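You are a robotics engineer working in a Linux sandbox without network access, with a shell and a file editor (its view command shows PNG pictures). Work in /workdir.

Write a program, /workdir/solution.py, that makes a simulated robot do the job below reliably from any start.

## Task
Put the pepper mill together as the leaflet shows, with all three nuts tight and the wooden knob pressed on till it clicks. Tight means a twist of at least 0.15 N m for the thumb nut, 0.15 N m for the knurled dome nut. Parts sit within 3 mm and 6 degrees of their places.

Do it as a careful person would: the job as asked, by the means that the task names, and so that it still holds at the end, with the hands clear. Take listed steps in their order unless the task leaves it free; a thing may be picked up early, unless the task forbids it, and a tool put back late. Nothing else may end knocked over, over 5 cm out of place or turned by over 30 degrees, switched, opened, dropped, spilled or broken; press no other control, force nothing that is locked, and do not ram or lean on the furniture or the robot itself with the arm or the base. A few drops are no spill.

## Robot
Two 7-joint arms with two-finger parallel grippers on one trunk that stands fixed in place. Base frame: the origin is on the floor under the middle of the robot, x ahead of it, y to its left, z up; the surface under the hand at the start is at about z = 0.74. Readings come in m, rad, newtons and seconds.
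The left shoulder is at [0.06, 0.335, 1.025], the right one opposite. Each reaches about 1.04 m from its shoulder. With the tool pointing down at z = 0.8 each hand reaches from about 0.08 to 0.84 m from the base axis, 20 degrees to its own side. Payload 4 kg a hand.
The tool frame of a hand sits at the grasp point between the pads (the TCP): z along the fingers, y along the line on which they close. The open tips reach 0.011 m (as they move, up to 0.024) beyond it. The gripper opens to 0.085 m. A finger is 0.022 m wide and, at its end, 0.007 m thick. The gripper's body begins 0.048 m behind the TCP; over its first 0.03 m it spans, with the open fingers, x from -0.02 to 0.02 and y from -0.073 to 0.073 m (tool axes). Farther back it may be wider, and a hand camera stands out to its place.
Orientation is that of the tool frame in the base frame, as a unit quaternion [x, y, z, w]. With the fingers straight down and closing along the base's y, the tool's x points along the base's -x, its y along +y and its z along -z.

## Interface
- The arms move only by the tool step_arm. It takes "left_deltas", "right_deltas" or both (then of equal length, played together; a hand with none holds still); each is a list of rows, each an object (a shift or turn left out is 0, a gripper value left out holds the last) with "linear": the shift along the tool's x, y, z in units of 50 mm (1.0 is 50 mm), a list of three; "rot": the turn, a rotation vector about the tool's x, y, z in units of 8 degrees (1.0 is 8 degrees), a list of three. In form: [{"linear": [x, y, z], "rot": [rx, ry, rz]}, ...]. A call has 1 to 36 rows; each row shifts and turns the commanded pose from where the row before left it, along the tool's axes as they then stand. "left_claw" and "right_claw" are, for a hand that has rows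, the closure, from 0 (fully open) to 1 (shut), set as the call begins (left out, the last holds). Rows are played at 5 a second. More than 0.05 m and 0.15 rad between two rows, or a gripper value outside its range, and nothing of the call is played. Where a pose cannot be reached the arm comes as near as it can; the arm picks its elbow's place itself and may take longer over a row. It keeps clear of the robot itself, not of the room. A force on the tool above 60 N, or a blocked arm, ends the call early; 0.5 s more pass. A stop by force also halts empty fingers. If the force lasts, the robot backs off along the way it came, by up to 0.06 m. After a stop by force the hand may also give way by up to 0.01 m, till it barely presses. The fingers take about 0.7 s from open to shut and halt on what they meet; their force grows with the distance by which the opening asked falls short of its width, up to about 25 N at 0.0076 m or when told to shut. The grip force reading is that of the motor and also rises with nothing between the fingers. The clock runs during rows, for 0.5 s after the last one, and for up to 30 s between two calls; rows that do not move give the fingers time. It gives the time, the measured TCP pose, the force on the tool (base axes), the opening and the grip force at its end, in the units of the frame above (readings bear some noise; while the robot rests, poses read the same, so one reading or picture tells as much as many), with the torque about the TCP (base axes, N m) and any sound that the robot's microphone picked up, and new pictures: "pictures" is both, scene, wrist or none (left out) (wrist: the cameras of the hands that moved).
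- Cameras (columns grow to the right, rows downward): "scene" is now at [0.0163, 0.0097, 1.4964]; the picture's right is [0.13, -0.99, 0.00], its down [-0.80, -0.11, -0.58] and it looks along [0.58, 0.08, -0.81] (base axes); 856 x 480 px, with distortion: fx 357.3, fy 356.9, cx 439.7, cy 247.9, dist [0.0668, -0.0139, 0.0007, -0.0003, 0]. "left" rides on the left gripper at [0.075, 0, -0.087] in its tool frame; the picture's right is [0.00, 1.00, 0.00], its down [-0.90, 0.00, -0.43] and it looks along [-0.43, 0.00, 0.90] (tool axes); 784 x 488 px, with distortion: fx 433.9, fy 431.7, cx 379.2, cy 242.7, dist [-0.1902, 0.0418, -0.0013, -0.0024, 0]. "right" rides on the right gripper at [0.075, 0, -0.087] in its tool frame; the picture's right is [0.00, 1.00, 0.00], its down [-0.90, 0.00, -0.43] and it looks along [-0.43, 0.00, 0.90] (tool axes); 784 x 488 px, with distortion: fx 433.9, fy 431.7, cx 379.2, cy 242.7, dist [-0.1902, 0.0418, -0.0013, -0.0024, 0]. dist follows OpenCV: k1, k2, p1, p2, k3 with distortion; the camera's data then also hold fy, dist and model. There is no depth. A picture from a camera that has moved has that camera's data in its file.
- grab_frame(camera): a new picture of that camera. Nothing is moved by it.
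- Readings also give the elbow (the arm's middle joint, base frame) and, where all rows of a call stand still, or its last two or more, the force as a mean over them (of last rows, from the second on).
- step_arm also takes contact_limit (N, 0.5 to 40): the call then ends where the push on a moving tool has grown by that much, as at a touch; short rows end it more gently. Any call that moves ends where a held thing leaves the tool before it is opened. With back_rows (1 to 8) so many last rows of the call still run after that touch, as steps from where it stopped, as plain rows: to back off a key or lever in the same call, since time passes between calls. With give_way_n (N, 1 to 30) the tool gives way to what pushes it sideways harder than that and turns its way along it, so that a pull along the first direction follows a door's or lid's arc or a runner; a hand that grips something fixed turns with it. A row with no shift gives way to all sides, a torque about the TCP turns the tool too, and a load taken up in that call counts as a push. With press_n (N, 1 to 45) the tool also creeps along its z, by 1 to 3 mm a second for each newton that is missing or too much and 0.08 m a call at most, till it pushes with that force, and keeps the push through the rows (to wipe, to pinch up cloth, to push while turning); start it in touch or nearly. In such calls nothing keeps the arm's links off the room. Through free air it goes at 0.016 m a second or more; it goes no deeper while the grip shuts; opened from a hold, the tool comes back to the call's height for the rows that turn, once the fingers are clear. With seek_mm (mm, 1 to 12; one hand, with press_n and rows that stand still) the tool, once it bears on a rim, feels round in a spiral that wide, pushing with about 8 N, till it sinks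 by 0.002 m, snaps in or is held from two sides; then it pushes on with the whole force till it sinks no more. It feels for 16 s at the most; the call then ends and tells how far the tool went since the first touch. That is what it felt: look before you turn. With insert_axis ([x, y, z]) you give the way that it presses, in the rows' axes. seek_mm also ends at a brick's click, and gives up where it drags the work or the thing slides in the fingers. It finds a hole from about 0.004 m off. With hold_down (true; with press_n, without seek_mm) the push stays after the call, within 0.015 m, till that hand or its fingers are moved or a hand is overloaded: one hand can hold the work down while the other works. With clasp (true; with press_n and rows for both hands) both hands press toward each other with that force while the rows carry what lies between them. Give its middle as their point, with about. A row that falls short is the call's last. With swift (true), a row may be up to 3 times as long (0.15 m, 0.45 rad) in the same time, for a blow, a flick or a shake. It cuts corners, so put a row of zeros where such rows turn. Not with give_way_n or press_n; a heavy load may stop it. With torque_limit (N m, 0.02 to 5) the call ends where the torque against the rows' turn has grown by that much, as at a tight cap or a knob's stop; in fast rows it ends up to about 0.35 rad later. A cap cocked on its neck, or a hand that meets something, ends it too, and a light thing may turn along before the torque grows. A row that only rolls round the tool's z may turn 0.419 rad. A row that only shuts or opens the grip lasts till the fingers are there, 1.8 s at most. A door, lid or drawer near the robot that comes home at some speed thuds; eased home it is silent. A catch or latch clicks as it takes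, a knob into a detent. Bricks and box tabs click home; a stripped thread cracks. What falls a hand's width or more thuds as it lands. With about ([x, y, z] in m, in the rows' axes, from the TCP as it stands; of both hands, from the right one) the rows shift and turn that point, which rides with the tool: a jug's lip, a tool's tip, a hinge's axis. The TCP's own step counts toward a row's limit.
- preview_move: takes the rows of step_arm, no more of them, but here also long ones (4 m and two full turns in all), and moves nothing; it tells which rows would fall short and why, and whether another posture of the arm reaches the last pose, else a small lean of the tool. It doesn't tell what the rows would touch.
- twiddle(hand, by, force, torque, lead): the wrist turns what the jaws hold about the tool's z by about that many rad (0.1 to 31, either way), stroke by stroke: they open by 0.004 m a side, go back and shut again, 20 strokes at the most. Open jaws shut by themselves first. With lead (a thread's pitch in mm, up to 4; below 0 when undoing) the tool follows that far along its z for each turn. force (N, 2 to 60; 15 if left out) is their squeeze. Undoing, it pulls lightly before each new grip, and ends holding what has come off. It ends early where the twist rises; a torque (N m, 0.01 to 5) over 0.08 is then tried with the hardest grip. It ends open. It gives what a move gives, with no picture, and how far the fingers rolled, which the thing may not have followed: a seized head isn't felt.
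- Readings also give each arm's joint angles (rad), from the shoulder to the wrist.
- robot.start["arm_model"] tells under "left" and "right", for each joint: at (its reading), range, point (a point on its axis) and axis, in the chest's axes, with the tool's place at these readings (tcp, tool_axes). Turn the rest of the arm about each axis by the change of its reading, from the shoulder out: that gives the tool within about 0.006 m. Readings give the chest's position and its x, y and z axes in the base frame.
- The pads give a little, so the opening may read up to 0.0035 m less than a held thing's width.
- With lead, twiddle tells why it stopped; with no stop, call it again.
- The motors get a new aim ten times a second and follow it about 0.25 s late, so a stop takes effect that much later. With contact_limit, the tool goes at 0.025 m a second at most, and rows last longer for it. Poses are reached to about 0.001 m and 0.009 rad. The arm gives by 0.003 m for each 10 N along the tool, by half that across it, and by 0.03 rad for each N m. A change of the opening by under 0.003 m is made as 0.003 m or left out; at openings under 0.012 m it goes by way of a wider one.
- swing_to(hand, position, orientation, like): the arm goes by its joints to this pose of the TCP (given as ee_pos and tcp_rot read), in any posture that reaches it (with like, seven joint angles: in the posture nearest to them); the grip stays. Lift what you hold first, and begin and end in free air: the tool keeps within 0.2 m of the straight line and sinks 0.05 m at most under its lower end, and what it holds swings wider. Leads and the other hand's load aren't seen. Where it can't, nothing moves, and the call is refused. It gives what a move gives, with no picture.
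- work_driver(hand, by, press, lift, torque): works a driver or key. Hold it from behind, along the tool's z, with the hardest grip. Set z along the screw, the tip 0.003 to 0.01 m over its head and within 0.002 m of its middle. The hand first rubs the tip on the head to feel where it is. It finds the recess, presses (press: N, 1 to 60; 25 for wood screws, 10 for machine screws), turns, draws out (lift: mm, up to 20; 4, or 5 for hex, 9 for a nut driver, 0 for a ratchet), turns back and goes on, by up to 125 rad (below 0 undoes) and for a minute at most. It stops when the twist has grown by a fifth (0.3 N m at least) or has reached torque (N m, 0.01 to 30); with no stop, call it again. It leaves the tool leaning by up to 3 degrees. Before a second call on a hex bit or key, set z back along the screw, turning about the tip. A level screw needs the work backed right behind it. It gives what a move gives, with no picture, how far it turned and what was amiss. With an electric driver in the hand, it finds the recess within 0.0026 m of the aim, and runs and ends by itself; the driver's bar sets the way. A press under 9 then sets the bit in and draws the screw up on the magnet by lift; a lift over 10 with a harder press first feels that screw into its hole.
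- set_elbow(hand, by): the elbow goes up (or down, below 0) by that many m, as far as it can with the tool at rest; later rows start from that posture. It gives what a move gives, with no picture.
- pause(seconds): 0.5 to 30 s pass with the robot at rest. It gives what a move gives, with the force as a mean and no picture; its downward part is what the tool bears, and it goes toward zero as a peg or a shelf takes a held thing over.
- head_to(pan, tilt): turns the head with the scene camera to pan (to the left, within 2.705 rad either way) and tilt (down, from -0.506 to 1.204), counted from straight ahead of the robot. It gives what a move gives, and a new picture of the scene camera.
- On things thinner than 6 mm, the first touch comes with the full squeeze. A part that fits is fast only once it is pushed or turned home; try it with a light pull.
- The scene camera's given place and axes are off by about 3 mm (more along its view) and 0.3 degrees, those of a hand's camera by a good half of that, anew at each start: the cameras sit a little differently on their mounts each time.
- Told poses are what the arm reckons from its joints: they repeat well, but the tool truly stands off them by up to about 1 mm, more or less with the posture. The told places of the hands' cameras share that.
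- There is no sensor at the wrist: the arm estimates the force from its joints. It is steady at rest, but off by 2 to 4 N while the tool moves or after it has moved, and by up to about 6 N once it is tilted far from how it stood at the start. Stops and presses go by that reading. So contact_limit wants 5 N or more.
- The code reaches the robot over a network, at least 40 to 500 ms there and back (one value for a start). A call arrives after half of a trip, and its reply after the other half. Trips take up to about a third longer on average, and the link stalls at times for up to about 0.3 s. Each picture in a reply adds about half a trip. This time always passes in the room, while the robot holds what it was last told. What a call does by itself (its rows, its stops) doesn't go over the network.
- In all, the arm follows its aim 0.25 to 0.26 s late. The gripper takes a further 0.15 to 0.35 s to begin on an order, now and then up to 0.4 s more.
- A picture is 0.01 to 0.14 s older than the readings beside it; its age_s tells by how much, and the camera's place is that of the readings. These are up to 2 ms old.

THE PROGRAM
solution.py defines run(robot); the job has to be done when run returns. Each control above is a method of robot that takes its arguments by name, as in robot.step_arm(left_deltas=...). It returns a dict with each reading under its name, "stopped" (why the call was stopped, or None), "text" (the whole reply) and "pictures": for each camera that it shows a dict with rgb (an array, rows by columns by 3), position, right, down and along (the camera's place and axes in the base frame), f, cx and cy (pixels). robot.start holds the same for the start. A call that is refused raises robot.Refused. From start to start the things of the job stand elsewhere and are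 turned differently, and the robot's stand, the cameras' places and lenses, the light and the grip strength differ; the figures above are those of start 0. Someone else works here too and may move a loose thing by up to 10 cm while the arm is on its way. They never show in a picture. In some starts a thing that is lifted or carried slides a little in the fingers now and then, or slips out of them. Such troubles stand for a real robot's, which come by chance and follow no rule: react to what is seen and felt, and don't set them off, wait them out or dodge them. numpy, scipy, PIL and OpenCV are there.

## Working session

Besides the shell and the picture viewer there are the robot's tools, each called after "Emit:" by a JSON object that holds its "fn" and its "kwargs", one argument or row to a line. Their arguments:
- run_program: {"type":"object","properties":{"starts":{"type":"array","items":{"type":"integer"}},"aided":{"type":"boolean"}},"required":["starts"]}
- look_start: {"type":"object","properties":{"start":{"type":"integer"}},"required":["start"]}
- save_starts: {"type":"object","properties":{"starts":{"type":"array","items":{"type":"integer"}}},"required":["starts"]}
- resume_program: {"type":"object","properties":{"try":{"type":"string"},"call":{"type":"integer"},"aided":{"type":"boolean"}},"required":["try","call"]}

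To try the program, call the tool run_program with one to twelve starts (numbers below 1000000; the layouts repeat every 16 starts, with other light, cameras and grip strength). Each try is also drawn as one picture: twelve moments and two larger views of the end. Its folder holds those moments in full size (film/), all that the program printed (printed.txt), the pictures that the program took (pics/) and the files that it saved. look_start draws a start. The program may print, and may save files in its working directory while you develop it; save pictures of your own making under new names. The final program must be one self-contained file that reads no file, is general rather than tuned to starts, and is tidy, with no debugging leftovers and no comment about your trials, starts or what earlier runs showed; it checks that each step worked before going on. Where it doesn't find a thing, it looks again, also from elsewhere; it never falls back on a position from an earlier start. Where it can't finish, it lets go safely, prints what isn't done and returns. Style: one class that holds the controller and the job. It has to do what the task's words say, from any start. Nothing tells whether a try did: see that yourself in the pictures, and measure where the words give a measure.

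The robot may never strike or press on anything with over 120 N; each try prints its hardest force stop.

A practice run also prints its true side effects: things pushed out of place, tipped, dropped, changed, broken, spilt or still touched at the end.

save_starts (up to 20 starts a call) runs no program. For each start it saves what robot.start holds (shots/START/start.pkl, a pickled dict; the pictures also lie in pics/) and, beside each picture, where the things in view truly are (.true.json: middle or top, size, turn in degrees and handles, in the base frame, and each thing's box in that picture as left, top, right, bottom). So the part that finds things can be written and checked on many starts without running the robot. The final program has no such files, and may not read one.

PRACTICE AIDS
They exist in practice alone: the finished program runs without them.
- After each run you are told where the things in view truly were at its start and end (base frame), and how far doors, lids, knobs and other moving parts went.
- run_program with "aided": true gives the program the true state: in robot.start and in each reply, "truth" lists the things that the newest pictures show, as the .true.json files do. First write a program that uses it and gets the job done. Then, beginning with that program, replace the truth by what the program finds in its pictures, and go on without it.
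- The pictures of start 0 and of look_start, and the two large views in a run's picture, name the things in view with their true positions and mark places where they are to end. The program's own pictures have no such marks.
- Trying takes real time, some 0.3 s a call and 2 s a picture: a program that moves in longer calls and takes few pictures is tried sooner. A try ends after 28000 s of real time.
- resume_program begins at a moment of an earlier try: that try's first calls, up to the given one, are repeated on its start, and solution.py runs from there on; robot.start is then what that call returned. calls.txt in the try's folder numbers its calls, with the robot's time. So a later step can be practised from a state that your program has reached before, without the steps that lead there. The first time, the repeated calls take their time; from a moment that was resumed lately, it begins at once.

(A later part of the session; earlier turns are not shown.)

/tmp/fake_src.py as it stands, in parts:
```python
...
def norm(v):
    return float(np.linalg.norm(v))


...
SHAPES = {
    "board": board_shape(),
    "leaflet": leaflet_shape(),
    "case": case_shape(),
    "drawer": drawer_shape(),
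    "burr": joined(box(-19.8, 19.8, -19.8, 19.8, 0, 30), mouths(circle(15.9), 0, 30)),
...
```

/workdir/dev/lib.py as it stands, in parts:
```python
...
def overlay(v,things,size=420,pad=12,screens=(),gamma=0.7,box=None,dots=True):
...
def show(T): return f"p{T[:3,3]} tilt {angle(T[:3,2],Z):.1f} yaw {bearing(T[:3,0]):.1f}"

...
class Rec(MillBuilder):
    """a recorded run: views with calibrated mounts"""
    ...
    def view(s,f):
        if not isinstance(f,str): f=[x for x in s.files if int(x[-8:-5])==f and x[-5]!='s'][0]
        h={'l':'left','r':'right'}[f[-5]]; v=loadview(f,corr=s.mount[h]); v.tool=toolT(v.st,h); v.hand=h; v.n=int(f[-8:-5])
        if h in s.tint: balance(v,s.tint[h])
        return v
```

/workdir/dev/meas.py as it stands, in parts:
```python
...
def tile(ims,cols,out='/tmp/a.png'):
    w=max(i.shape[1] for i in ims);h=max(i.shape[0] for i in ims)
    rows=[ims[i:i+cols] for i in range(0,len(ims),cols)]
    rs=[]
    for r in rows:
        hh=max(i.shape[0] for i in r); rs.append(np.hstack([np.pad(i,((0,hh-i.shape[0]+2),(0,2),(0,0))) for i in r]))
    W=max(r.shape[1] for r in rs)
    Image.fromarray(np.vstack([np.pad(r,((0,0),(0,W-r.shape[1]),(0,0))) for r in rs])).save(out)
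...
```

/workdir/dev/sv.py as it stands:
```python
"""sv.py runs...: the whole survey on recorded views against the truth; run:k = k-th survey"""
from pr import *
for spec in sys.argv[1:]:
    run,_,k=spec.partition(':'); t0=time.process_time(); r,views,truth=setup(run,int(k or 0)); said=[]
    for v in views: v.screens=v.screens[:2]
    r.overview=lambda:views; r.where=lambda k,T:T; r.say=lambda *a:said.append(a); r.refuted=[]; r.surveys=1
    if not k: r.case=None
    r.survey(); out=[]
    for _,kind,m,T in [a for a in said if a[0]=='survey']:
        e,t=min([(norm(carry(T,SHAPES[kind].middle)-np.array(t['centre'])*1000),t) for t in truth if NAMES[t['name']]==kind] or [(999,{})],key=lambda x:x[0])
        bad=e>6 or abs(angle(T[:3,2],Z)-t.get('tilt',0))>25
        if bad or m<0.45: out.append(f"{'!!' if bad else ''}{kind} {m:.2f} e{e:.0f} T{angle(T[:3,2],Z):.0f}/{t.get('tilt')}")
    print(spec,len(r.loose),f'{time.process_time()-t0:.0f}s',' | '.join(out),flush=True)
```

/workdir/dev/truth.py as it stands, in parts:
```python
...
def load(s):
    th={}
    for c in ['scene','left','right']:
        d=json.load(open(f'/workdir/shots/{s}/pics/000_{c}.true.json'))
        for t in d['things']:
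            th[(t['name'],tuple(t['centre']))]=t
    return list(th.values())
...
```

```bash
cd /workdir && cat dev/lg.py; for s in 32 33 34 35 36 37 40 42 44 46 47; do echo "== $s"; python3 dev/lg.py 016_start$s 0 2000 | grep -E "plan bush|gripped bush|sight bush" | cut -c1-200 | head -8; done
```

```text
import sys,re
run,a,b=sys.argv[1],int(sys.argv[2]),int(sys.argv[3]); on=False
for l in open(f'/workdir/runs/{run}/log.txt'):
    m=re.match(r'(\d+) t=(\S+) w=\d+ (\S+) (\S+) (.*)',l)
    if m:
        n=int(m[1]); on=a<=n<=b
        if on and m[3]!='grab_frame':
            r=m[5]; r=re.sub(r'STOP stopped in row (\d+) \(\w+ hand\): (.{0,34}).*?(heard: .*)?$',r'STOP@\1 \2 \3',r); r=re.sub(r" q67=\[.*?\]",'',r); r=r.replace("'",'').replace('_deltas','').replace('contact_limit','lim')
            print(n,m[2],'<'.join(m[4].split('<')[:3]),r[:170].rstrip())
    elif on and l.startswith('   #'): print(l[3:].rstrip()[:240])
== 32
# plan bush right 1.93 [539.9 -26.4 769.6] lean 15 yaw 120 grip [-6.4  0.  29.6] goal [556.2  84.9 884.2] lean 15 yaw 97
# sight bush [-0.1 -0.1 -0.2] 0.81 0.26 0.78
# sight bush [-0.2  0.2 -0.4] 0.79 0.02
# plan bush left 1.24 [470.2   6.7 773.5] lean 0 yaw 15 grip [ 0.   0.  33.5] goal [555.5  91.2 888. ] lean 0 yaw -83
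# sight bush [ 0.3  0.1 -0.8] 0.52 0.70 0.73
# sight bush [0.2 0.3 0.1] 0.76 0.76
# gripped bush 22.30 [-0.9  0.  33.2] [-0.   0.  33.5]
== 33
# plan bush right 1.03 [ 644.  -177.   773.5] lean 0 yaw 75 grip [ 0.   0.  33.5] goal [561.9 -28.  887.8] lean 0 yaw 114
# sight bush [-0.   0.  -2.5] 0.74 0.73 0.73
# sight bush [-0.2 -0.3  0.9] 0.74 0.74
# gripped bush 22.30 [ 0.4  0.  32.5] [-0.   0.  33.5]
== 34
# plan bush right 1.10 [ 638.2 -207.5  782.5] lean 0 yaw 60 grip [ 0.   0.  33.5] goal [572.2  27.1 888.7] lean 0 yaw 93
# sight bush [0.1 0.3 0.1] 0.77 0.75 0.77
# sight bush [ 0.5  0.8 -1.6] 0.81 0.75
# gripped bush 22.80 [-0.4 -0.  33.7] [-0.   0.  33.5]
== 35
# plan bush right 1.09 [ 636.6 -131.6  773.6] lean 0 yaw 135 grip [ 0.   0.  33.5] goal [532.3  23.7 888.1] lean 0 yaw 78
# sight bush [-0.2  0.6 -0.1] 0.58 0.79 0.80
# sight bush [-0.1  0.3 -0.5] 0.81 0.78
# gripped bush 22.40 [ 0.1  0.  34.4] [-0.   0.  33.5]
== 36
# plan bush right 2.03 [ 738.1 -221.9  769.6] lean 15 yaw 180 grip [ 6.4  0.  29.6] goal [569.9  58.7 884.9] lean 15 yaw -89
# sight bush [-0.2  0.1 -1. ] 0.68 0.74 0.56
# sight bush [-0.3  0.4  0.8] 0.66 0.79
# gripped bush 22.80 [-1.   0.  29.7] [-1.5  0.  30.3]
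# plan bush right 2.02 [ 739.1 -219.9  769.8] lean 14 yaw -180 grip [ 6.4  0.  29.6] goal [563.7  53.7 885.6] lean 15 yaw -89
# sight bush [ 0.   0.1 -1.2] 0.74 0.78 0.47
# sight bush [-0.4  0.5  0.7] 0.64 0.81
# gripped bush 22.80 [-1.5 -0.  29.2] [-1.5  0.  30.3]
== 37
# plan bush right 1.05 [ 582.1 -279.4  780.8] lean 0 yaw 60 grip [ 0.   0.  33.5] goal [590.6  22.8 888.7] lean 0 yaw 100
# sight bush [ 0.2  0.3 -0. ] 0.79 0.57 0.81
# sight bush [ 0.1  0.3 -0.3] 0.83 0.77
# gripped bush 22.30 [-0.5 -0.  34.1] [-0.   0.  33.5]
== 40
# plan bush right 2.66 [ 553.9 -269.1  768.4] lean 30 yaw 180 grip [-8.1  0.  28.2] goal [665.1  52.1 883.2] lean 30 yaw 90
# sight bush [-0.2 -0.1 -0.2] 0.79 0.75 0.85
# sight bush [0.3 0.  0.3] 0.84 0.83
# gripped bush 22.70 [ 7.2  0.  28. ] [ 7.1  0.  28.4]
# plan bush right 2.64 [ 554.  -267.7  768.6] lean 30 yaw 180 grip [-8.1  0.  28.2] goal [662.2  46.9 883.8] lean 30 yaw 91
# sight bush [-0.1 -0.1 -0.2] 0.69 0.68 0.84
# sight bush [ 0.1 -0.2  0.3] 0.81 0.83
# gripped bush 22.40 [ 7.4 -0.  28. ] [ 7.1  0.  28.4]
== 42
# plan bush right 1.73 [ 664.4 -275.6  776.1] lean 15 yaw 75 grip [-6.4  0.  29.6] goal [579.4 110.8 884.8] lean 15 yaw 90
# sight bush [0.9 0.5 0.4] 0.54 0.42 0.69
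# sight bush [ 0.5 -0.7  1. ] 0.76 0.76
# gripped bush 22.40 [ 1.4  0.  29. ] [ 1.5  0.  30.3]
# plan bush right 1.77 [ 668.9 -261.4  776.4] lean 15 yaw -105 grip [-6.4  0.  29.6] goal [576.  106.2 884.8] lean 15 yaw 90
# sight bush [-0.4  0.   0.1] 0.60 0.63 0.68
# sight bush [-0.3 -0.1  0.7] 0.82 0.73
# gripped bush 21.90 [ 1.9  0.  29.9] [ 1.5  0.  30.3]
== 44
# plan bush right 1.09 [661.3 -66.8 774.2] lean 0 yaw 75 grip [ 0.   0.  33.5] goal [522.7  38.3 888. ] lean 0 yaw 90
# sight bush [ 0.1  0.1 -0.3] 0.22 0.77 0.77
# sight bush [ 0.   0.2 -0.6] 0.78 0.78
# gripped bush 22.30 [ 0.2  0.  32.9] [-0.   0.  33.5]
== 46
# plan bush right 3.47 [556.8 -75.2 772.3] lean 21 yaw 95 grip [-17.5   0.   23.2] goal [522.5  94.5 877.9] lean 45 yaw 98
# sight bush [ 0.1 -0.1 -1. ] 0.79 0.70 0.68
# sight bush [ 0.4 -0.3  0.6] 0.75 0.61
# gripped bush 22.70 [ 3.7 -0.  28.8] [ 4.   0.  28.8]
# plan bush right 3.51 [561.2 -74.8 772.8] lean 22 yaw 107 grip [-17.5   0.   24.7] goal [515.3  85.6 879.8] lean 45 yaw 97
# sight bush [ 0.1  0.  -0.9] 0.72 0.78 0.63
# sight bush [ 0.2 -0.1 -0.3] 0.67 0.66
# gripped bush 22.40 [ 5.2  0.  30.6] [ 5.1  0.  29.9]
== 47
# plan bush right 1.53 [ 611.8 -192.2  779.5] lean 0 yaw 60 grip [ 0.   0.  33.5] goal [581.8  68.3 887.4] lean 0 yaw 88
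# sight bush [0.4 0.3 0.1] 0.49 0.68 0.26
# sight bush [ 1.4 -0.7  1.6] 0.83 0.77
# gripped bush 21.80 [-0.5 -0.  33.6] [-0.   0.  33.5]
```

```bash
cd /workdir && python3 dev/lg.py 016_start41 425 470 | cut -c1-220 | head -60; dev/py dev/sv.py 016_start41 2>&1 | tail -30
```

```text
# gauge collar case 0.72 d[ 0.3 -0.1 -0.3] 0.1 | shaft 0.56 [ 0.  -0.  50.4] lean[0.2 0.1] y-0.0 | HELD 0.68 [  0.1  -0.5 165.3] lean[-0.   0.2] y-179.9 d[ 0.1  0.7 -0.1]
426 1268.2 steer<lower<pass_ledge {right: 1, lim: 6.0} r:[574.7, 23.0, 930.3] F[2.2, 0.8, -0.8] g33.9/42.5
427 1269.1 steer<lower<pass_ledge {right: 1, lim: 6.0} r:[574.5, 23.0, 926.6] F[1.0, 0.4, 0.0] g33.9/42.4
428 1271.0 steer<lower<pass_ledge {right: 6, lim: 6.0} r:[574.5, 22.5, 919.8] F[0.3, 0.9, -0.6] g33.9/42.7
# ledge collar 158.80 try 0 [  0.8  -0.3 153.5] [ 0.2 -0.4]
429 1272.0 steer<lower<pass_ledge {right: 2, lim: 6.0} r:[574.2, 23.2, 915.9] F[0.2, 0.2, -0.8] g33.9/42.5
430 1274.1 steer<lower<pass_ledge {right: 7, lim: 6.0} r:[575.1, 23.0, 908.2] F[2.5, 0.3, -1.7] g33.9/42.8
# ledge collar 147.40 try 0 [  0.    0.2 141.8] [ 0.2 -0.3]
431 1275.0 steer<lower<pass_ledge {right: 1, lim: 6.0} r:[575.2, 23.1, 908.0] F[1.7, 0.2, -0.4] g33.9/42.6
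432 1277.1 steer<lower<pass_ledge {right: 7, lim: 6.0} r:[574.3, 22.7, 900.0] F[2.8, 1.1, 0.0] g33.9/42.4
# ledge collar 139.50 try 0 [  0.3  -0.6 133.6] [ 0.1 -0.3]
433 1278.8 steer<lower<fit {right: 5, lim: 6.0} r:[574.2, 23.1, 898.3] F[2.1, 0.7, 3.7] g33.9/42.4
434 1280.5 set_fingers<let_go<release {right: 1, right_claw: 0.438} r:[574.0, 23.0, 898.2] F[3.3, 1.5, -1.2] g47.6/0.1
435 1282.0 let_go<release<fit {right: 4} r:[574.5, 22.4, 936.2] F[1.0, 1.5, -2.5] g47.6/0.0
# gauge collar case 0.73 d[-0.4 -0.  -0.4] -0.1 | collar 0.75 [  0.5  -0.6 131.9] lean[-0.   0.2] y0.0
# CHECKPOINT crank 437 cpu 227
438 1288.0 travel<park<study {left: 15} l:[349.7, 500.6, 1040.3] F[-0.1, 0.7, 1.7] g85.1/0.1
439 1291.7 travel<study<inspect {right: 13, right_claw: 0.0} r:[664.9, -322.9, 879.9] F[1.6, 2.1, -0.7] g85.1/0.0
441 1296.3 travel<study<inspect {right: 17, right_claw: 0.0} r:[701.5, -309.9, 880.3] F[1.4, 0.9, -0.6] g85.1/0.0
# match crank 0.78 [ 678.  -299.8  765.9] T0 y-93 | 0.71 [ 678.  -299.8  765.9] T0 y-93 | 0.45 [ 677.4 -310.   765.4] T0 y-93 |
# plan crank None 20.00
# plan crank None 20.00
# plan crank None 20.00
# TROUBLE crank no grip on the crank is within reach
# CHECKPOINT trouble 442 cpu 233
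443 1303.8 notice_loss<recover<persist {seconds: 1}
444 1306.1 steer<clear_hands<recover {right: 8, lim: 15} r:[701.8, -308.2, 919.1] F[2.2, 0.4, -1.4] g85.1/0.1
445 1309.9 travel<park<clear_hands {right: 15} r:[348.7, -498.8, 1042.5] F[0.9, 0.2, -0.5] g85.1/0.3
446 1314.0 travel<study<inspect {right: 15, right_claw: 0.0} r:[690.5, -322.4, 878.0] F[0.9, 1.3, -0.8] g85.1/0.0
448 1318.5 travel<study<inspect {right: 17, right_claw: 0.0} r:[696.5, -285.7, 877.8] F[3.5, 0.6, -0.9] g85.1/0.0
# match crank 0.71 [ 678.2 -300.1  766. ] T0 y-93 | 0.64 [ 678.  -300.1  765.5] T0 y-93 | 0.41 [ 677.8 -295.5  764.7] T0 y-93 |
# plan crank None 20.00
# plan crank None 20.00
# plan crank None 20.00
# TROUBLE crank no grip on the crank is within reach
# CHECKPOINT trouble 449 cpu 239
450 1325.3 notice_loss<recover<persist {seconds: 1}
451 1327.8 steer<clear_hands<recover {right: 9, lim: 15} r:[697.4, -283.1, 918.4] F[2.0, 0.6, -0.3] g85.1/0.1
452 1332.9 travel<park<clear_hands {right: 22} r:[348.8, -499.4, 1042.0] F[2.9, 0.3, -2.0] g85.1/0.0
453 1336.9 travel<study<inspect {right: 15, right_claw: 0.0} r:[690.5, -323.4, 878.5] F[-0.7, 1.5, -0.7] g85.1/0.0
455 1341.4 travel<study<inspect {right: 17, right_claw: 0.0} r:[696.6, -285.2, 878.7] F[0.2, 1.5, -1.6] g85.1/0.1
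# match crank 0.72 [ 678.1 -299.9  766.2] T0 y-93 | 0.66 [ 678.  -299.8  766. ] T0 y-93 | 0.43 [ 677.9 -294.3  764.9] T6 y-91 |
# plan crank None 20.00
# plan crank None 20.00
# plan crank None 20.00
# TROUBLE crank no grip on the crank is within reach
# CHECKPOINT trouble 456 cpu 245
457 1348.7 notice_loss<recover<persist {seconds: 1}
458 1350.9 steer<clear_hands<recover {right: 8, lim: 15} r:[697.6, -283.8, 917.8] F[3.7, 1.4, 0.4] g85.1/0.1
459 1356.1 travel<park<clear_hands {right: 22} r:[348.6, -499.9, 1041.3] F[0.6, 0.5, -0.5] g85.1/0.1
460 1360.3 travel<study<inspect {right: 15, right_claw: 0.0} r:[689.9, -322.8, 878.2] F[0.7, 0.0, -1.7] g85.1/0.0
462 1364.9 travel<study<inspect {right: 17, right_claw: 0.0} r:[696.2, -285.4, 877.8] F[2.8, 1.5, -0.6] g85.1/0.1
# match crank 0.73 [ 678.2 -300.   766.6] T0 y-93 | 0.66 [ 678.3 -300.1  766.7] T0 y-93 | 0.43 [ 678.  -294.1  765.1] T7 y-91 |
# plan crank None 20.00
# plan crank None 20.00
# plan crank None 20.00
# TROUBLE crank no grip on the crank is within reach
# CHECKPOINT trouble 463 cpu 254
464 1375.1 notice_loss<recover<persist {seconds: 1}
465 1377.6 steer<clear_hands<recover {right: 9, lim: 15} r:[698.1, -283.1, 919.1] F[0.1, 2.5, -1.5] g85.1/0.1
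python3.13: can't open file '/workdir/dev/dev/sv.py': [Errno 2] No such file or directory
```

```bash
cd /workdir && cat dev/py; cat dev/lib.py; dev/py sv.py 016_start41 2>&1 | tail -30; ls runs/016_start41/pics | sed -n 1,400p | grep -E "^(44[0-9]|43[89])"
```

```text
#!/bin/bash
cd /workdir/dev; PYTHONPATH=/workdir/dev:$PYTHONPATH exec python3 "$@"
import glob,pickle,sys,time,json
_src=''.join(open(f).read() for f in sorted(glob.glob('/workdir/src/[a-y]_*.py'))); open('/tmp/lib_src.py','w').write(_src); exec(compile(_src,'/tmp/lib_src.py','exec'))
from meas import L,tile
np.set_printoptions(precision=2,suppress=True,linewidth=200)
NAMES={'pepper mill case':'case','mill drawer':'drawer','square outer burr':'burr','mill shaft':'shaft','cone burr':'cone','copper hopper':'hopper','mill bridge':'bridge','brass bush':'bush','steel collar':'collar','mill crank':'crank','thumb nut':'nut','knurled dome nut':'dome','wooden crank knob':'knob'}
MID={'case':(0,5,67.5),'drawer':(0,44.5,17),'burr':(0,0,15),'shaft':(0,0,54.5),'cone':(0,0,21),'hopper':(0,0,20),'bridge':(0,0,4),'bush':(0,0,8.5),'collar':(0,0,4),'crank':(37.5,0,13),'nut':(0,0,7),'dome':(0,0,9.5),'knob':(0,0,17)}
def tpose(t):
    k=NAMES[t['name']]; return pose(np.array(t['centre'])*1000)@turn(Z*t['yaw'])@pose(-np.array(MID[k],float))
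def toolT(st,h): return pose(np.array(st[h+'_ee_pos'])*1000,Rotation.from_quat(st[h+'_tcp_rot']).as_matrix())
def loadview(f,h=None,corr=np.eye(4)):
    a=L(f); v=make_view(a['pic'],corr); v.raw=a['pic']['rgb']; v.truth=a.get('truth'); v.st=a['st']
    v.screens=[(gripper(a['st'][k+'_finger_gap']*1000),toolT(a['st'],k)) for k in('left','right')]
    return v
def overlay(v,things,size=420,pad=12,screens=(),gamma=0.7,box=None,dots=True):
    pts=[]
    for k,(s,T) in enumerate(things):
        p,w=outline(v,s,T,[*screens,*things[:k],*things[k+1:]])
        if len(p):
            px,n=in_picture(v,T,s.edges[p]); o,c=nearest_edges(v,px,n,2.0); pts.append(np.c_[px,o,c])
    pts=np.concatenate(pts) if pts else np.array([[392,244,0,0.]])
    lo,hi=(pts[:,:2].min(0)-pad,pts[:,:2].max(0)+pad) if box is None else (np.array(box[:2]),np.array(box[2:]))
    k=size/max(hi-lo); c=(lo+hi)/2; wh=np.ceil((hi-lo)*k).astype(int)
    M=np.array([[-k,0,wh[0]/2+k*c[0]],[0,-k,wh[1]/2+k*c[1]]])
    im=cv2.warpAffine((255*(v.raw/255.)**gamma).astype(np.uint8),M,tuple(wh),flags=cv2.INTER_CUBIC)
    for x,y,o,cl in pts if dots else []:
        q=M@[x,y,1]; cv2.circle(im,(int(q[0]*16),int(q[1]*16)),16,(0,255,0) if abs(o)<0.8 and cl>0.3 else (255,0,255) if cl>0.3 else (0,120,255),-1,cv2.LINE_AA,4)
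    return im
def label(im,t):
    cv2.putText(im,t,(2,12),0,0.45,(0,0,0),3); cv2.putText(im,t,(2,12),0,0.45,(255,255,0),1); return im
def show(T): return f"p{T[:3,3]} tilt {angle(T[:3,2],Z):.1f} yaw {bearing(T[:3,0]):.1f}"

def startview(s,h):
    st=pickle.load(open(f'/workdir/shots/{s}/start.pkl','rb')); v=make_view(st['pictures'][h]); v.raw=st['pictures'][h]['rgb']; v.st=st; return v
class Rec(MillBuilder):
    """a recorded run: views with calibrated mounts"""
    def __init__(s,d):
        s.d=d='/workdir/runs/'+d; s.files=sorted(glob.glob(d+'/v[0-9]*.pkl')); s.mount={h:np.eye(4) for h in HANDS}; s.tint={}
        ck=sorted(glob.glob(d+'/ck_*.pkl')); v=pickle.load(open(ck[-1],'rb')) if ck else {}
        if isinstance(v,dict) and v.get('tint'): s.mount,s.tint=v['mount'],v['tint']; return
        for h in HANDS:
            vs=[s.view(f) for f in [f for f in s.files if f[-5]==h[0]][:3]]; s.state=vs[0].st; s.calibrate(h,vs)
    def say(s,*a): pass
    def view(s,f):
        if not isinstance(f,str): f=[x for x in s.files if int(x[-8:-5])==f and x[-5]!='s'][0]
        h={'l':'left','r':'right'}[f[-5]]; v=loadview(f,corr=s.mount[h]); v.tool=toolT(v.st,h); v.hand=h; v.n=int(f[-8:-5])
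        if h in s.tint: balance(v,s.tint[h])
        return v
016_start41 13 90s burr 0.41 e2 T16/16 | !!dome 0.38 e221 T90/24 | !!drawer 0.31 e7 T0/8
446_right.json
446_right.png
447_left.json
447_left.png
```

```bash
cd /workdir && cat > /tmp/t.py <<'E'
from lib import *
r=Rec('016_start41'); ck=pickle.load(open(r.d+'/ck_442.pkl','rb')); vars(r).update(ck)
print([k for k in ck])
for k,T in r.fixtures: print(k,show(T))
for p in r.loose: print(p.kind,show(p.T))
print(len(r.clutter)); c=r.clutter; cr=[p for p in r.loose if p.kind=='crank'][0]
near=c[np.linalg.norm(c[:,:2]-cr.T[:2,3],axis=1)<60]; print(len(near), near.min(0) if len(near) else 0, near.max(0) if len(near) else 0)
ims=[]
for n in (440,442):
    v=r.view(n); ims.append(overlay(v,[(SHAPES[p.kind],p.T) for p in r.loose if norm(p.T[:3,3]-cr.T[:3,3])<120]+[(SHAPES[k],T) for k,T in r.fixtures if k=='rib'],size=700,pad=40))
cv2.imwrite('/tmp/a.png',tile(ims,2)[...,::-1])
E
dev/py /tmp/t.py
```

```text
['aim', 'shoulder', 'mount', 'tint', 'surveys', 'case', 'case_lost', 'watcher', 'fixtures', 'clutter', 'loose', 'refuted', 'held', 'fitted', 'clicked', 'attempt', 'finished']
leaflet p[799.56  20.85 744.49] tilt 0.0 yaw -83.0
board p[637.03 328.38 740.  ] tilt 0.0 yaw -92.6
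board p[ 636.87 -304.11  740.  ] tilt 0.0 yaw -92.9
holder p[717.48 234.9  748.  ] tilt 0.0 yaw -92.6
peg p[611.68 254.45 748.  ] tilt 0.0 yaw -92.6
rib p[ 701.51 -273.34  748.  ] tilt 0.0 yaw -92.9
rib p[ 698.27 -337.26  748.  ] tilt 0.0 yaw -92.9
knob p[ 743.68 -411.52  746.53] tilt 0.0 yaw -0.0
crank p[ 679.91 -262.33  752.91] tilt 0.0 yaw -92.9
dome p[ 702.14 -276.21  761.58] tilt 90.0 yaw 178.4
2786
0 0 0Traceback (most recent call last):
  File "/tmp/t.py", line 11, in <module>
    cv2.imwrite('/tmp/a.png',tile(ims,2)[...,::-1])
                             ~~~~~~~~~~~^^^^^^^^^^
TypeError: 'NoneType' object is not subscriptable
```

```bash
cd /workdir && cat dev/meas.py | head -30; sed -i 's/cv2.imwrite.*/tile(ims,2)/' /tmp/t.py; python3 dev/lg.py 016_start41 0 30 | grep survey
```

```text
import numpy as np, cv2, pickle
from scipy.spatial.transform import Rotation as Rot
from PIL import Image
def L(f):
    a=pickle.load(open(f if f.endswith('.pkl') else f+'.pkl','rb'))
    if 'png' in a['pic']: a['pic']['rgb']=cv2.imdecode(a['pic']['png'],1)
    return a
def proj(pic,P):
    R=np.stack([pic['right'],pic['down'],pic['along']]); q=(P-pic['position'])@R.T
    x,y=q[...,0]/q[...,2],q[...,1]/q[...,2]; k1,k2,p1,p2,k3=pic['dist']; r=x*x+y*y; g=1+r*(k1+r*(k2+r*k3))
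    return np.stack([pic['f']*(x*g+2*p1*x*y+p2*(r+2*x*x))+pic['cx'],pic['fy']*(y*g+p1*(r+2*y*y)+2*p2*x*y)+pic['cy']],-1)
def rect(pic,o,u,v,ur,vr,s=6,step=10,gamma=1):
    """plane o+a*u+b*v (mm), grid every step mm; v is up"""
    a=np.arange(ur[0],ur[1],1/s); b=np.arange(vr[1],vr[0],-1/s)
    P=np.asarray(o)+(a[None,:,None]*np.asarray(u)+b[:,None,None]*np.asarray(v))/1000
    m=proj(pic,P).astype(np.float32); im=cv2.remap(pic['rgb'],m[...,0],m[...,1],cv2.INTER_CUBIC)
    im=(255*(im/255.)**gamma).astype(np.uint8)
    ov=im.copy()
    for x in range(int(np.ceil(ur[0]/step))*step,int(ur[1]),step):
        c=int(round((x-ur[0])*s)); cv2.line(ov,(c,0),(c,im.shape[0]),(0,255,255),1); cv2.putText(im,str(x),(c+2,10),0,0.35,(0,255,0),1);cv2.putText(ov,str(x),(c+2,10),0,0.35,(0,255,0),1)
    for y in range(int(np.ceil(vr[0]/step))*step,int(vr[1]),step):
        c=int(round((vr[1]-y)*s)); cv2.line(ov,(0,c),(im.shape[1],c),(0,255,255),1); cv2.putText(im,str(y),(2,c-2),0,0.35,(0,255,0),1);cv2.putText(ov,str(y),(2,c-2),0,0.35,(0,255,0),1)
    return cv2.addWeighted(im,0.65,ov,0.35,0)
def tile(ims,cols,out='/tmp/a.png'):
    w=max(i.shape[1] for i in ims);h=max(i.shape[0] for i in ims)
    rows=[ims[i:i+cols] for i in range(0,len(ims),cols)]
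    rs=[]
    for r in rows:
        hh=max(i.shape[0] for i in r); rs.append(np.hstack([np.pad(i,((0,hh-i.shape[0]+2),(0,2),(0,0))) for i in r]))
    W=max(r.shape[1] for r in rs)
1 3.0 travel<overview<survey {left: 10, left_claw: 0.0, right: 10, right_claw: 0.0} l:[384.6, 181.8, 1000.5] F[2.3, 0.0, -1.7] g85.1/0.2 r:[387.8, -325.9, 1001.1] F[2.8, 1.7, -0.2] g85.1/0.1
4 6.5 travel<overview<survey {left: 10, left_claw: 0.0, right: 10, right_claw: 0.0} l:[389.6, 413.4, 1000.3] F[0.7, -0.7, -0.7] g85.1/0.0 r:[385.0, -95.1, 1000.5] F[1.2, 0.7, -0.8] g85.1/0.1
7 9.8 travel<overview<survey {left: 9, left_claw: 0.0, right: 9, right_claw: 0.0} l:[563.7, 388.7, 995.7] F[0.2, -0.5, -0.8] g85.1/0.1 r:[549.9, -85.6, 995.7] F[0.3, 0.3, 0.8] g85.1/0.0
10 13.3 travel<overview<survey {left: 10, left_claw: 0.0, right: 10, right_claw: 0.0} l:[551.0, 167.7, 995.1] F[0.8, 0.3, -1.0] g85.1/0.1 r:[557.8, -306.1, 996.0] F[2.4, 2.4, -0.7] g85.1/0.0
13 16.3 travel<overview<survey {left: 8, left_claw: 0.0, right: 8, right_claw: 0.0} l:[677.1, 140.5, 976.0] F[-0.1, -0.8, 0.5] g85.1/0.1 r:[688.6, -271.6, 975.7] F[0.6, 0.2, 0.2] g85.1/0.1
16 19.7 travel<overview<survey {left: 10, left_claw: 0.0, right: 10, right_claw: 0.0} l:[696.5, 349.8, 974.7] F[-0.9, 0.0, 0.5] g85.1/0.0 r:[673.1, -63.1, 975.2] F[0.5, 2.2, -0.6] g85.1/0.2
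# survey case 0.64 [571.9  22.  739.5] -91.89
# survey knob 0.82 [ 742.3 -409.5  765.9] T0 y-0
# survey bridge 0.79 [ 728.9 -307.1  759. ] T0 y87
# survey nut 0.77 [710.9 -75.6 747.3] T0 y-0
# survey nut 0.76 [ 616.3 -103.7  746.6] T0 y-0
# survey bush 0.73 [ 562.9 -298.4  756.4] T0 y0
# survey shaft 0.72 [717.6 235.1 802.6] T0 y-93
# survey crank 0.68 [ 677.8 -299.4  767.6] T0 y-93
# survey cone 0.64 [495.6 163.9 761.1] T0 y0
# survey collar 0.63 [ 616.7 -302.8  752.3] T0 y0
# survey hopper 0.58 [712.5 335.1 767.2] T0 y-0
# survey burr 0.41 [504.5 312.2 760.6] T16 y79
# survey dome 0.38 [ 702.5 -266.8  761.6] T90 y178
# survey drawer 0.31 [653.1 449.  759.7] T0 y-96
```

```bash
cd /workdir && dev/py /tmp/t.py >/dev/null; cat src/d_search.py; grep -i -E "dome" runs/016_start41/calls.txt | head -3
```

```text
# ---------------------------------------------------------------- finding things

CELL, STOREY = 2.5, 4.0
WIDE = (8, 6, 4, 2.5, 1.5, 1.5)
FROM_ABOVE = SimpleNamespace(T=shift(z=3000) @ turn(X * 180), focal=np.ones(2), centre=np.full(2, 10.0),
                             size=np.full(2, 21), dist=np.zeros(5), screens=[])


def table_tones(view):
    """The colours of the picture where it shows the height of the table top, sorted from grey to yellow."""
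    points = np.c_[grid((350, 600), 12) + (600, 50), np.full(59 * 101, TABLE)]
    points = points[in_sight(view, points)]
    if len(points) < 20:
        return view.tone[::8, ::8].reshape(-1, 4)
    tones = sample(view.tone, project(view, points)[None] / 2)[0]
    return tones[tones[:, 1].argsort()]


def balance(view, tint):
    """Makes the view's colours relative to the table top, whose hue in this camera is the tint."""
    tones = table_tones(view)
    whiteness = np.clip((tint[1] - tones[:, 1]) / 0.25, 0, 1)
    view.tone = view.tone - np.float32([*tint, np.percentile(tones[:, 2] - 0.32 * whiteness, 60), 0])


def likeness(tones, kind):
    """How well each tone suits a kind of thing; bare metal may also mirror the table, and the dome glints."""
    def near(name):
        mean, spread = np.float32(PAINTS[name])
        return np.exp(-0.5 * (((tones[..., :3] - mean) / spread) ** 2).sum(-1))

    colour = near(PAINT_OF[kind])
    if PAINT_OF[kind] in ("iron", "steel"):
        colour = np.maximum(colour, 0.6 * near("mirrored table"))
    if kind == "dome":
        return colour * np.clip(tones[..., 3] / 0.4, 0.3, 1) ** 2
    return 0.3 + 0.7 * colour if kind == "drawer" else colour


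def facing(view, s, T, screens=(), most=120):
    """Points of the shape's skin that face the camera and show in the view."""
    eye = carry(inverse(T), view.T[:3, 3])
    skin = s.skin[(unit(eye - s.skin[:, 0]) * s.skin[:, 1]).sum(1) > 0.45]
    skin = skin[np.linspace(0, len(skin) - 1, min(len(skin), most)).astype(int)]
    points = carry(T, skin[:, 0] + 0.4 * skin[:, 1])
    return points[in_sight(view, points, [(s, T), *screens])]


def paint(views, kind, s, T, screens=()):
    """How well the colours where the shape would show agree with those of a kind."""
    matches = []
    for view in views:
        points = facing(view, s, T, screens)
        if len(points):
            matches.append(likeness(sample(view.tone, project(view, points)[None] / 2)[0], kind))
    return float(np.concatenate(matches).mean()) if matches else 0.0


def merit(views, kind, T, screens=()):
    """How sure it is that a thing of this kind lies at T."""
    s = SHAPES[kind]
    score = support(views, s, T, screens) * min(1.0, 1.5 * paint(views, kind, s, T, screens)) ** 0.7
    if kind == "drawer":
        score *= 0.6 + 0.4 * min(1.0, 2.5 * paint(views, "nut", block(-4, 4, -18.2, -12, 13, 23.2), T, [(s, T)]))
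    return score * (0.75 if kind == "dome" and T[2, 2] < -0.9 else 1)  # it seldom balances on its cap


@lru_cache(maxsize=None)
def stances(kind):
    """The ways a thing may rest on level ground: its pose, and its outline and skin as seen from above.

    The outline is given in cells, heights and directions, the skin in cells and heights.
    """
    s, found = SHAPES[kind], []
    for tilt in TILTS.get(kind, ANY_TILT):
        T = turn(Y * tilt) @ pose(-s.middle)
        points = carry(T, s.skin[:, 0])
        T = moved(T, -Z * points[:, 2].min())
        index, weights = outline(FROM_ABOVE, s, T)
        weights *= carry(T, s.edges[index, 0])[:, 2] < 140
        even = (np.arange(48) + 0.5) / 48
        edges = s.edges[index[np.searchsorted(np.cumsum(weights), even * weights.sum())]]
        skin = facing(FROM_ABOVE, s, T, most=400)
        skin = skin[skin[:, 2] < 140]
        skin = skin[(even[1::3] * len(skin)).astype(int)]
        first, span = YAWS.get(kind, (0, 360 if tilt % 180 else PERIOD.get(kind, 0)))
        count = max(1, round(np.radians(span) * np.hypot(*points.T[:2]).max() / (2 * CELL)))
        for yaw in first + np.arange(count) * span / count:
            R = turn(Z * yaw)
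            runs = edges[:, 1] @ (R @ T)[:3, :3].T
            ways = np.round(np.arctan2(runs[:, 1], runs[:, 0]) * 8 / np.pi) % 8
            scale = (CELL, CELL, STOREY)
            found.append(SimpleNamespace(
                T=R @ T, group=(tilt, yaw // 90 if kind in PERIOD else 0), skin=np.round(carry(R, skin) / scale).astype(int),
                edges=np.round(np.c_[carry(R @ T, edges[:, 0]) / scale, ways]).astype(int)))
    return found


def level_edges(view, distance):
    """For each pixel: how clear a level edge of each bearing shows, and how much the pixel counts."""
    maps = edge_maps(view, int(np.clip(round(2.0 * view.focal[0] / distance), 2, 5)))
    columns, rows = view.size // 8
    pixels = np.stack(np.meshgrid(np.arange(columns), np.arange(rows)), -1).reshape(-1, 2) * 8.0 + 3.5
    points = on_level(view, pixels, TABLE + 10)
    here, size = project(view, points), tuple(view.size)
    turned = []
    for a in np.arange(8) * 22.5:
        run = project(view, points + heading(a)) - here
        ways = np.round(np.arctan2(run[:, 1], run[:, 0]) * 8 / np.pi + 4).astype(int) % 8
        ways = cv2.resize(ways.astype(np.uint8).reshape(rows, columns), size, interpolation=cv2.INTER_NEAREST)
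        turned.append(np.take_along_axis(maps, ways[None], 0)[0])
    rays = view.T[:3, 3] - points
    worth = in_sight(view, points) * unit(rays)[:, 2] ** 2 * view.focal[0] / np.linalg.norm(rays, axis=1)
    worth = cv2.erode(np.float32(worth).reshape(rows, columns), np.ones((3, 3)))
    return np.stack(turned[:4], -1), np.stack(turned[4:], -1), worth


def evidence(views, centre, spans):
    """A grid of cells round the centre, and a function that tells for one storey above the table
    what the views agree on there: edges of each bearing, and the colour."""
    xs, ys = (c + np.arange(-round(span / CELL), round(span / CELL) + 1) * CELL for c, span in zip(centre, spans))
    sources = [(view, *level_edges(view, view.T[2, 3] - TABLE)) for view in views]

    @lru_cache(maxsize=None)
    def storey(k):
        points = np.stack(np.broadcast_arrays(xs[:, None], ys, TABLE + STOREY * k), -1).astype(np.float32)
        edges, tones = (np.zeros((len(xs), len(ys), depth), np.float32) for depth in (8, 4))
        total = np.full((len(xs), len(ys), 1), 1e-3, np.float32)
        for view, first, second, worth in sources:
            pixels = project(view, points)
            inside = ((pixels > 0) & (pixels < view.size - 1)).all(-1)
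            weight = (sample(worth, (pixels - 3.5) / 8) * inside)[..., None]
            edges += weight * np.concatenate([sample(first, pixels), sample(second, pixels)], -1)
            tones += weight * sample(view.tone, pixels / 2)
            total += weight
        return np.moveaxis(edges / (total + 0.15), -1, 0).astype(np.uint8, order="C"), np.float16(tones / total)

    return SimpleNamespace(xs=xs, ys=ys, storey=storey, views=views)


def added(layers, shifts):
    """The sum of maps, each read at an offset in cells."""
    total = np.zeros(layers[0].shape, np.uint16)
    rows, columns = total.shape
    for layer, (i, j) in zip(layers, shifts):
        if abs(i) < rows and abs(j) < columns:
            total[max(0, -i):rows - max(0, i), max(0, -j):columns - max(0, j)] += \
                layer[max(0, i):rows + min(0, i), max(0, j):columns + min(0, j)]
    return total


def proposals(field, kind, keep):
    """Likely poses of a thing in the field, place by place; every other place is the best for it to stand upright."""
    colour = lru_cache(maxsize=None)(lambda k: (255 * likeness(field.storey(k)[1], kind)).astype(np.uint8))
    best = {}
    for floor in FLOORS.get(kind, (TABLE, BOARD)):
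        base = round((floor - TABLE) / STOREY)
        for stance in stances(kind):
            edges = added([field.storey(base + k)[0][way] for _, _, k, way in stance.edges], stance.edges[:, :2])
            skin = added([colour(base + k) for k in stance.skin[:, 2]], stance.skin[:, :2])
            score = edges * np.sqrt(skin, dtype=np.float32)
            top, which, poses = best.setdefault(stance.group, (0 * score, np.zeros(score.shape, np.int16), []))
            which[score > top] = len(poses)
            np.maximum(top, score, out=top)
            poses.append(moved(stance.T, Z * floor))
    rankings = np.array([np.max([top for (tilt, _), (top, _, _) in best.items() if tilt <= most], 0)
                         for most in (0, 180)])
    reach = max(6, int(np.ptp(SHAPES[kind].skin[:, 0, :2], axis=0).min() * 0.6 / CELL))
    for ranking, favour in list(zip(rankings, (2.0, 1.15))) * 12:
        i, j = np.unravel_index(ranking.argmax(), ranking.shape)
        rankings[:, max(0, i - reach):i + reach + 1, max(0, j - reach):j + reach + 1] = 0
        near, choices = (slice(max(0, i - 4), i + 5), slice(max(0, j - 4), j + 5)), []
        for (tilt, _), (top, which, poses) in best.items():
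            a, b = np.unravel_index(top[near].argmax(), top[near].shape)
            spot = (field.xs[near[0]][a], field.ys[near[1]][b], 0)
            choices.append((top[near][a, b] * (1 if tilt else favour), moved(poses[which[near][a, b]], spot)))
        yield [T for _, T in sorted(choices, key=lambda choice: -choice[0])[:keep]]


def settled(views, kind, T, screens=()):
    """The pose near T that fits the views best, and its merit."""
    s = SHAPES[kind]
    sharpness = [len(facing(view, s, T, screens, 30)) * view.focal[0] / norm(view.T[:3, 3] - T[:3, 3])
                 for view in views]
    views = [views[k] for k in np.argsort(sharpness)[::-1][:4] if sharpness[k] > 0.2 * max(sharpness)]
    spin = 8 if kind in PERIOD or kind == "dome" else 0.01
    trials = []
    for start in [T, T @ turn(Z * 22.5)] if kind == "dome" else [T]:
        if abs(T[2, 2]) > 0.999:
            P = refine(views, s, start, (5, 5, 2, 0.05, 0.05, spin), WIDE, screens)
            trials.append((merit(views, kind, P, screens), P))
        if kind not in YAWS and kind != "board":
            P = refine(views, s, start, (5, 5, 4, 12, 12, spin), WIDE, screens)
            trials.append((0.9 * merit(views, kind, P, screens), P))
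    return max(trials, key=lambda trial: trial[0])


def tumbled(views, kind, T):
    """Of all the ways in which a round thing may lie at T's place, the one that fits best, with its merit."""
    middle = SHAPES[kind].middle
    starts = [pose(carry(T, middle)) @ turn(Z * yaw) @ turn(Y * tilt) @ pose(-middle)
              for tilt in TILTS.get(kind, ANY_TILT) for yaw in range(0, 360 if tilt % 180 else 1, 30)]
    return max((settled(views, kind, P) for P in starts), key=lambda entry: entry[0])


def search(field, kind, places, keep, taken=()):
    """Where a thing of this kind may lie, apart from the (kind, pose) pairs that are taken.

    Returns (merit, pose) pairs, the best first.
    """
    likely = (poses for poses in proposals(field, kind, keep) if vacant(kind, poses[0], taken, 0.3))
    found = [max((settled(field.views, kind, T) for T in poses), key=lambda entry: entry[0])
             for poses in islice(likely, places)]
    return sorted((entry for entry in found if vacant(kind, entry[1], taken)), key=lambda entry: -entry[0])


def upright_shaft(views, T):
    """The shaft where it stands in its holder near T: its merit and pose."""
    s, offsets = SHAPES["shaft"], grid((16, 16, 0), 1.0)
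    T = moved(T, offsets[sweep(views, joined(s, SHAPES["holder"]), T, offsets, 2).argmax()])
    for view in views:
        view.responses.clear()  # to spare memory
    screens = [(SHAPES["holder"], T)]
    T = refine(views, s, T, (2, 2, 1, 1.5, 1.5, 0.01), (3, 2, 1.5), screens)
    return merit(views, "shaft", T, screens), T


def overlap(first, A, second, B):
    """The greater share of either thing that lies within the other's bounds."""
    if {first, second} in ({"rib", "bridge"}, {"rib", "crank"}, {"holder", "shaft"}):
        return 0.0
    ways = ((SHAPES[first], SHAPES[second], inverse(B) @ A), (SHAPES[second], SHAPES[first], inverse(A) @ B))
    return max((abs(carry(T, s.skin[::7, 0]) - t.middle) < np.ptp(t.skin[:, 0], axis=0) / 2 + 1).all(1).mean()
               for s, t, T in ways)


def vacant(kind, T, taken, share=0.12):
    """Whether a thing of this kind can lie at T beside the (kind, pose) pairs that are taken."""
    return all(overlap(kind, T, *other) <= share for other in taken)


def clutter(field, known):
    """Points over the large coloured things in the field that are none of the known ones."""
    strange = np.uint8(abs(field.storey(6)[1][..., 0]) > 0.25)
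    count, labels = cv2.connectedComponents(cv2.morphologyEx(strange, cv2.MORPH_OPEN, np.ones((15, 15))))
    found = [np.zeros((0, 3))]
    for label in range(1, count):
        i, j = np.nonzero(labels == label)
        points = np.c_[field.xs[i], field.ys[j], np.full(len(i), TABLE + 50)]
        if all(norm(points.mean(0)[:2] - carry(T, SHAPES[kind].middle)[:2]) > 60 for kind, T in known):
            found.append(points)
    return np.concatenate(found)


# ---------------------------------------------------------------- gauging the mill

# How things may have moved: the likely spread of their shift and turn, the shifts and turns
# to try, and the toll for each mm or degree of them.
FREEDOMS = {
    "case": ((2, 2, 1.5, 0.25, 0.25, 1.5), grid((16, 16, 2), 2), [Z * a for a in range(-9, 10, 3)], 0.004),
    "glimpse": ((1.5, 1.5, 1, 0.2, 0.2, 0.5), grid((4.5, 4.5, 0), 1.5), [0 * Z], 0.01),
    "taken": ((1.5, 1, 1.5, 1.5, 3, 1.5), grid((12, 4.5, 24), 1.5) + 9 * Z, [Y * a for a in range(-16, 17, 4)], 0.003),
    "held": ((1, 0.7, 1, 1, 1.5, 1), grid((9, 3, 12), 1.5), [Y * a for a in range(-12, 13, 4)], 0.008),
    "resting": ((1.5, 1.5, 1.5, 1.5, 1.5, 1.5), grid((6, 6, 9), 1.5), [0 * Z], 0.006),
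    "drawer": ((1.5, 2, 1.5, 3, 0.7, 1.5), grid((3, 12, 9), 1.5), [X * a for a in range(-8, 9, 4)], 0.002),
    "shaft": ((0.3, 0.3, 0.5, 1.2, 1.2, 0.05), [0 * Z], grid((5, 5, 0), 1.6), 0.01),
    "bushed": ((0.15, 0.15, 0.5, 0.3, 0.3, 0.05), [0 * Z], [0 * Z], 0.01),
    "crank": ((0.8, 0.8, 0.8, 1.5, 3, 3), [0 * Z], grid((0, 9, 21), 3), 0.003),
}
FAITH = 0.5
CAMERA_SPREAD = (1.5, 1.5, 1.5, 0.3, 0.3, 0.3)


def apart(A, B, F):
    """How far two poses differ, in mm at the frame F and in degrees together."""
    change = inverse(F) @ A @ inverse(B) @ F
    return norm(change[:3, 3]) + norm(turn_vector(change))


def regained(views, s, T, F, freedom, screens):
    """The fit that the views bear out best, less a toll for how far it lies from T."""
    spread, offsets, turns, toll = FREEDOMS[freedom]
    offsets, trials = offsets @ F[:3, :3].T, []
    for vector in turns:
        P = about(F, turn(vector)) @ T
        scores = sweep(views, s, P, offsets, 2, screens, 150) - toll * (np.linalg.norm(offsets, axis=1) + norm(vector))
        for _ in range(min(2, len(offsets))):
            trials.append((scores.max(), moved(P, offsets[scores.argmax()])))
            scores[np.linalg.norm(offsets - offsets[scores.argmax()], axis=1) < 2.5] = -1
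    starts = [T, *(P for _, P in sorted(trials, key=lambda trial: -trial[0])[:3])]
    fits = [refine(views, s, P, spread, (4, 3, 2, 1.5), screens, F, FAITH) for P in starts]
    return max(fits, key=lambda P: support(views, s, P, screens) - toll * apart(P, T, F))


def gauged(own, watcher, things, fresh):
    """Fits the mill and the parts on and over it to two views; returns their poses and supports.

    Each thing is a shape, its pose, a frame relative to that pose, and its freedom in that frame.
    The mill comes first, and all but what is held ride on it. The working hand's own camera sets
    the frame; the watcher's may be a little off, the more so when it is fresh at its place.
    """
    views, (shapes, poses, frames, freedoms) = [own, watcher], map(list, zip(*things))
    rides = [freedom not in ("taken", "held") for freedom in freedoms]

    def others(k):
        return [(s, T) for j, (s, T) in enumerate(zip(shapes, poses)) if j != k]

    def change_of(k, seen_by, freedom):
        return regained(seen_by, shapes[k], poses[k], poses[k] @ frames[k], freedom, others(k)) @ inverse(poses[k])

    def move_mill(change):
        poses[:] = [change @ T if riding else T for riding, T in zip(rides, poses)]

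    def layout(x):
        moves = [nudge(T @ F, x[6 + 6 * k:]) for k, (T, F) in enumerate(zip(poses, frames))]
        moves = [moves[0] @ move if k and rides[k] else move for k, move in enumerate(moves)]
        cameras = [own.T, nudge(poses[0] @ shift(z=110), x) @ watcher.T]
        return [(s, move @ T) for s, move, T in zip(shapes, moves, poses)], cameras

    change = change_of(0, [watcher], "case")
    if fresh and apart(change, np.eye(4), poses[0] @ frames[0]) < 7:
        watcher.T = inverse(change) @ watcher.T
    else:
        move_mill(change)
    change = change_of(0, [own], "glimpse")
    watcher.T = change @ watcher.T
    move_mill(change)
    for k in range(1, len(things)):
        poses[k] = change_of(k, views, freedoms[k]) @ poses[k]
    spread = np.concatenate([CAMERA_SPREAD, *(FREEDOMS[freedom][0] for freedom in freedoms)])
    fits, (_, watcher.T) = layout(adjust(views, layout, spread, (3, 2, 1.5), faith=FAITH))
    poses[:] = [T for _, T in fits]
    return poses, [support(views, s, T, others(k)) for k, (s, T) in enumerate(fits)]
```

View /tmp/a.png

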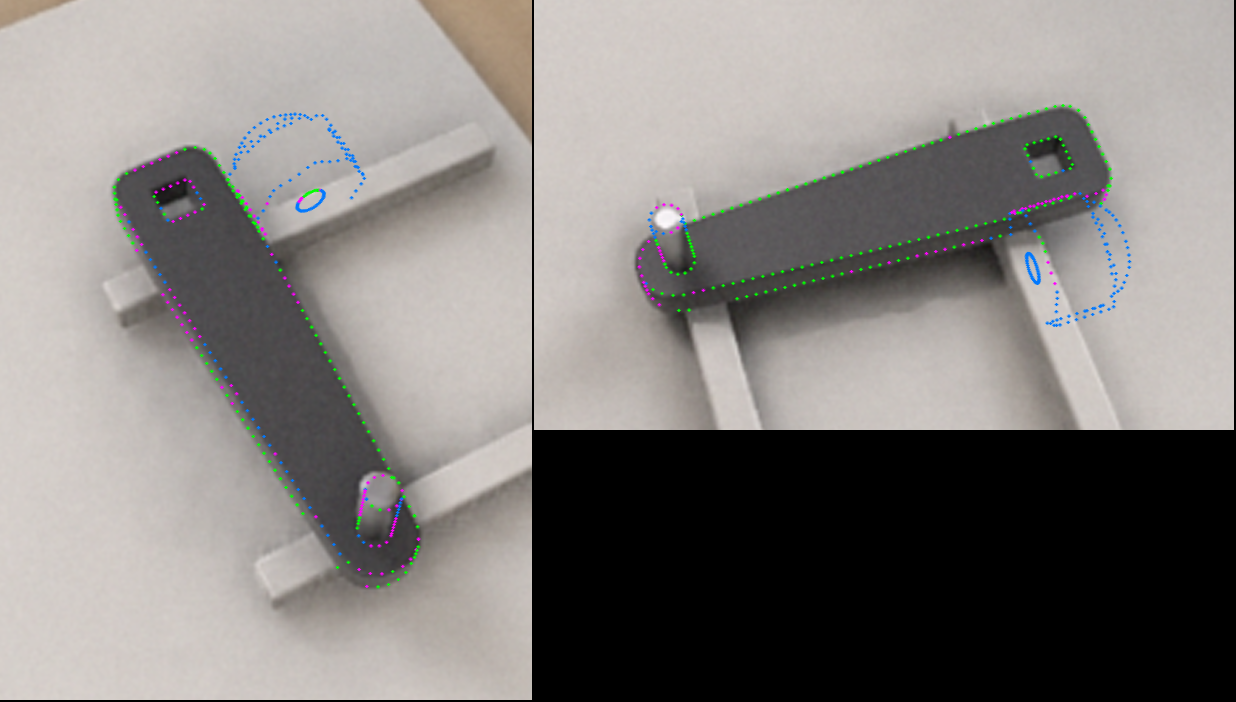

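```bash
cd /workdir && cat dev/pr.py | head -30; for s in 32 33 34 35 36 37 40 42 44 46 47; do dev/py sv.py 016_start$s 2>&1 | tail -3; done
```

```text
"""pr.py kinds runs...: rank of the true place among the proposals in recorded surveys; env V = variant code, K = which survey"""
from lib import *
import os
exec(os.environ.get('V',''))
def surveys(r):
    ns=[int(l.split()[0]) for l in open(r.d+'/log.txt') if 'grab_frame' in l and 'overview' in l]
    return [ns[i:i+12] for i in range(0,len(ns)-11,12)]
def setup(run,k=0):
    r=Rec(run); ns=surveys(r)[k]; cks=sorted(glob.glob(r.d+'/ck_*.pkl'))
    ck=[c for c in cks if int(c[-7:-4])<=ns[0]][-1] if k else cks[1]
    vars(r).update(pickle.load(open(ck,'rb')))
    views=[r.view(n) for n in ns]; truth={}
    for v in views:
        for t in v.truth or []:
            if t['name'] in NAMES: truth[(t['name'],*np.round(np.array(t['centre'][:2])*100))]=t
    if not k: r.fitted={}; r.case=levelled(tpose([t for t in truth.values() if t['name']=='pepper mill case'][0]),TABLE)
    for v in views: v.screens+=r.screens()
    return r,views,list(truth.values())
if __name__=='__main__':
  for spec in sys.argv[2:]:
    run,_,k=spec.partition(':'); r,views,truth=setup(run,int(k or 0)); field=evidence(views,*FIELD); out=[]
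    for kind in sys.argv[1].split(','):
        props=list(proposals(field,kind,FLOORS.get(kind,(TABLE,BOARD)),14,3))
        for t in truth:
            if NAMES[t['name']]!=kind or norm(np.array(t['centre'][:2])*1000-r.case[:2,3])<70: continue
            d=[min(norm(carry(T,SHAPES[kind].middle)[:2]-np.array(t['centre'][:2])*1000) for T in p) for p in props]
            i=int(np.argmin(d)); 
            if d[i]<15:
                m,T=max((settled(views,kind,T) for T in props[i]),key=lambda e:e[0]); out.append(f"{kind} #{i} m{m:.2f} T{angle(T[:3,2],Z):.0f} e{norm(carry(T,SHAPES[kind].middle)-np.array(t['centre'])*1000):.0f}")
            else: out.append(f"{kind} MISS m{settled(views,kind,tpose(t))[0]:.2f}")
016_start32 13 84s dome 0.41 e2 T0/0
016_start33 13 91s hopper 0.42 e2 T11/12
016_start34 13 84s burr 0.45 e1 T0/0 | dome 0.41 e3 T0/0 | drawer 0.35 e2 T6/6
016_start35 13 88s dome 0.43 e2 T0/0
016_start36 13 89s hopper 0.40 e2 T0/0 | dome 0.31 e2 T0/0
016_start37 13 83s burr 0.40 e2 T0/0 | dome 0.37 e1 T0/0
016_start40 13 83s burr 0.44 e2 T0/0 | dome 0.36 e0 T0/0
Still running in the background as job /tmp/bash_jobs.1000/08a8552f85a9 (pid 19507).
```

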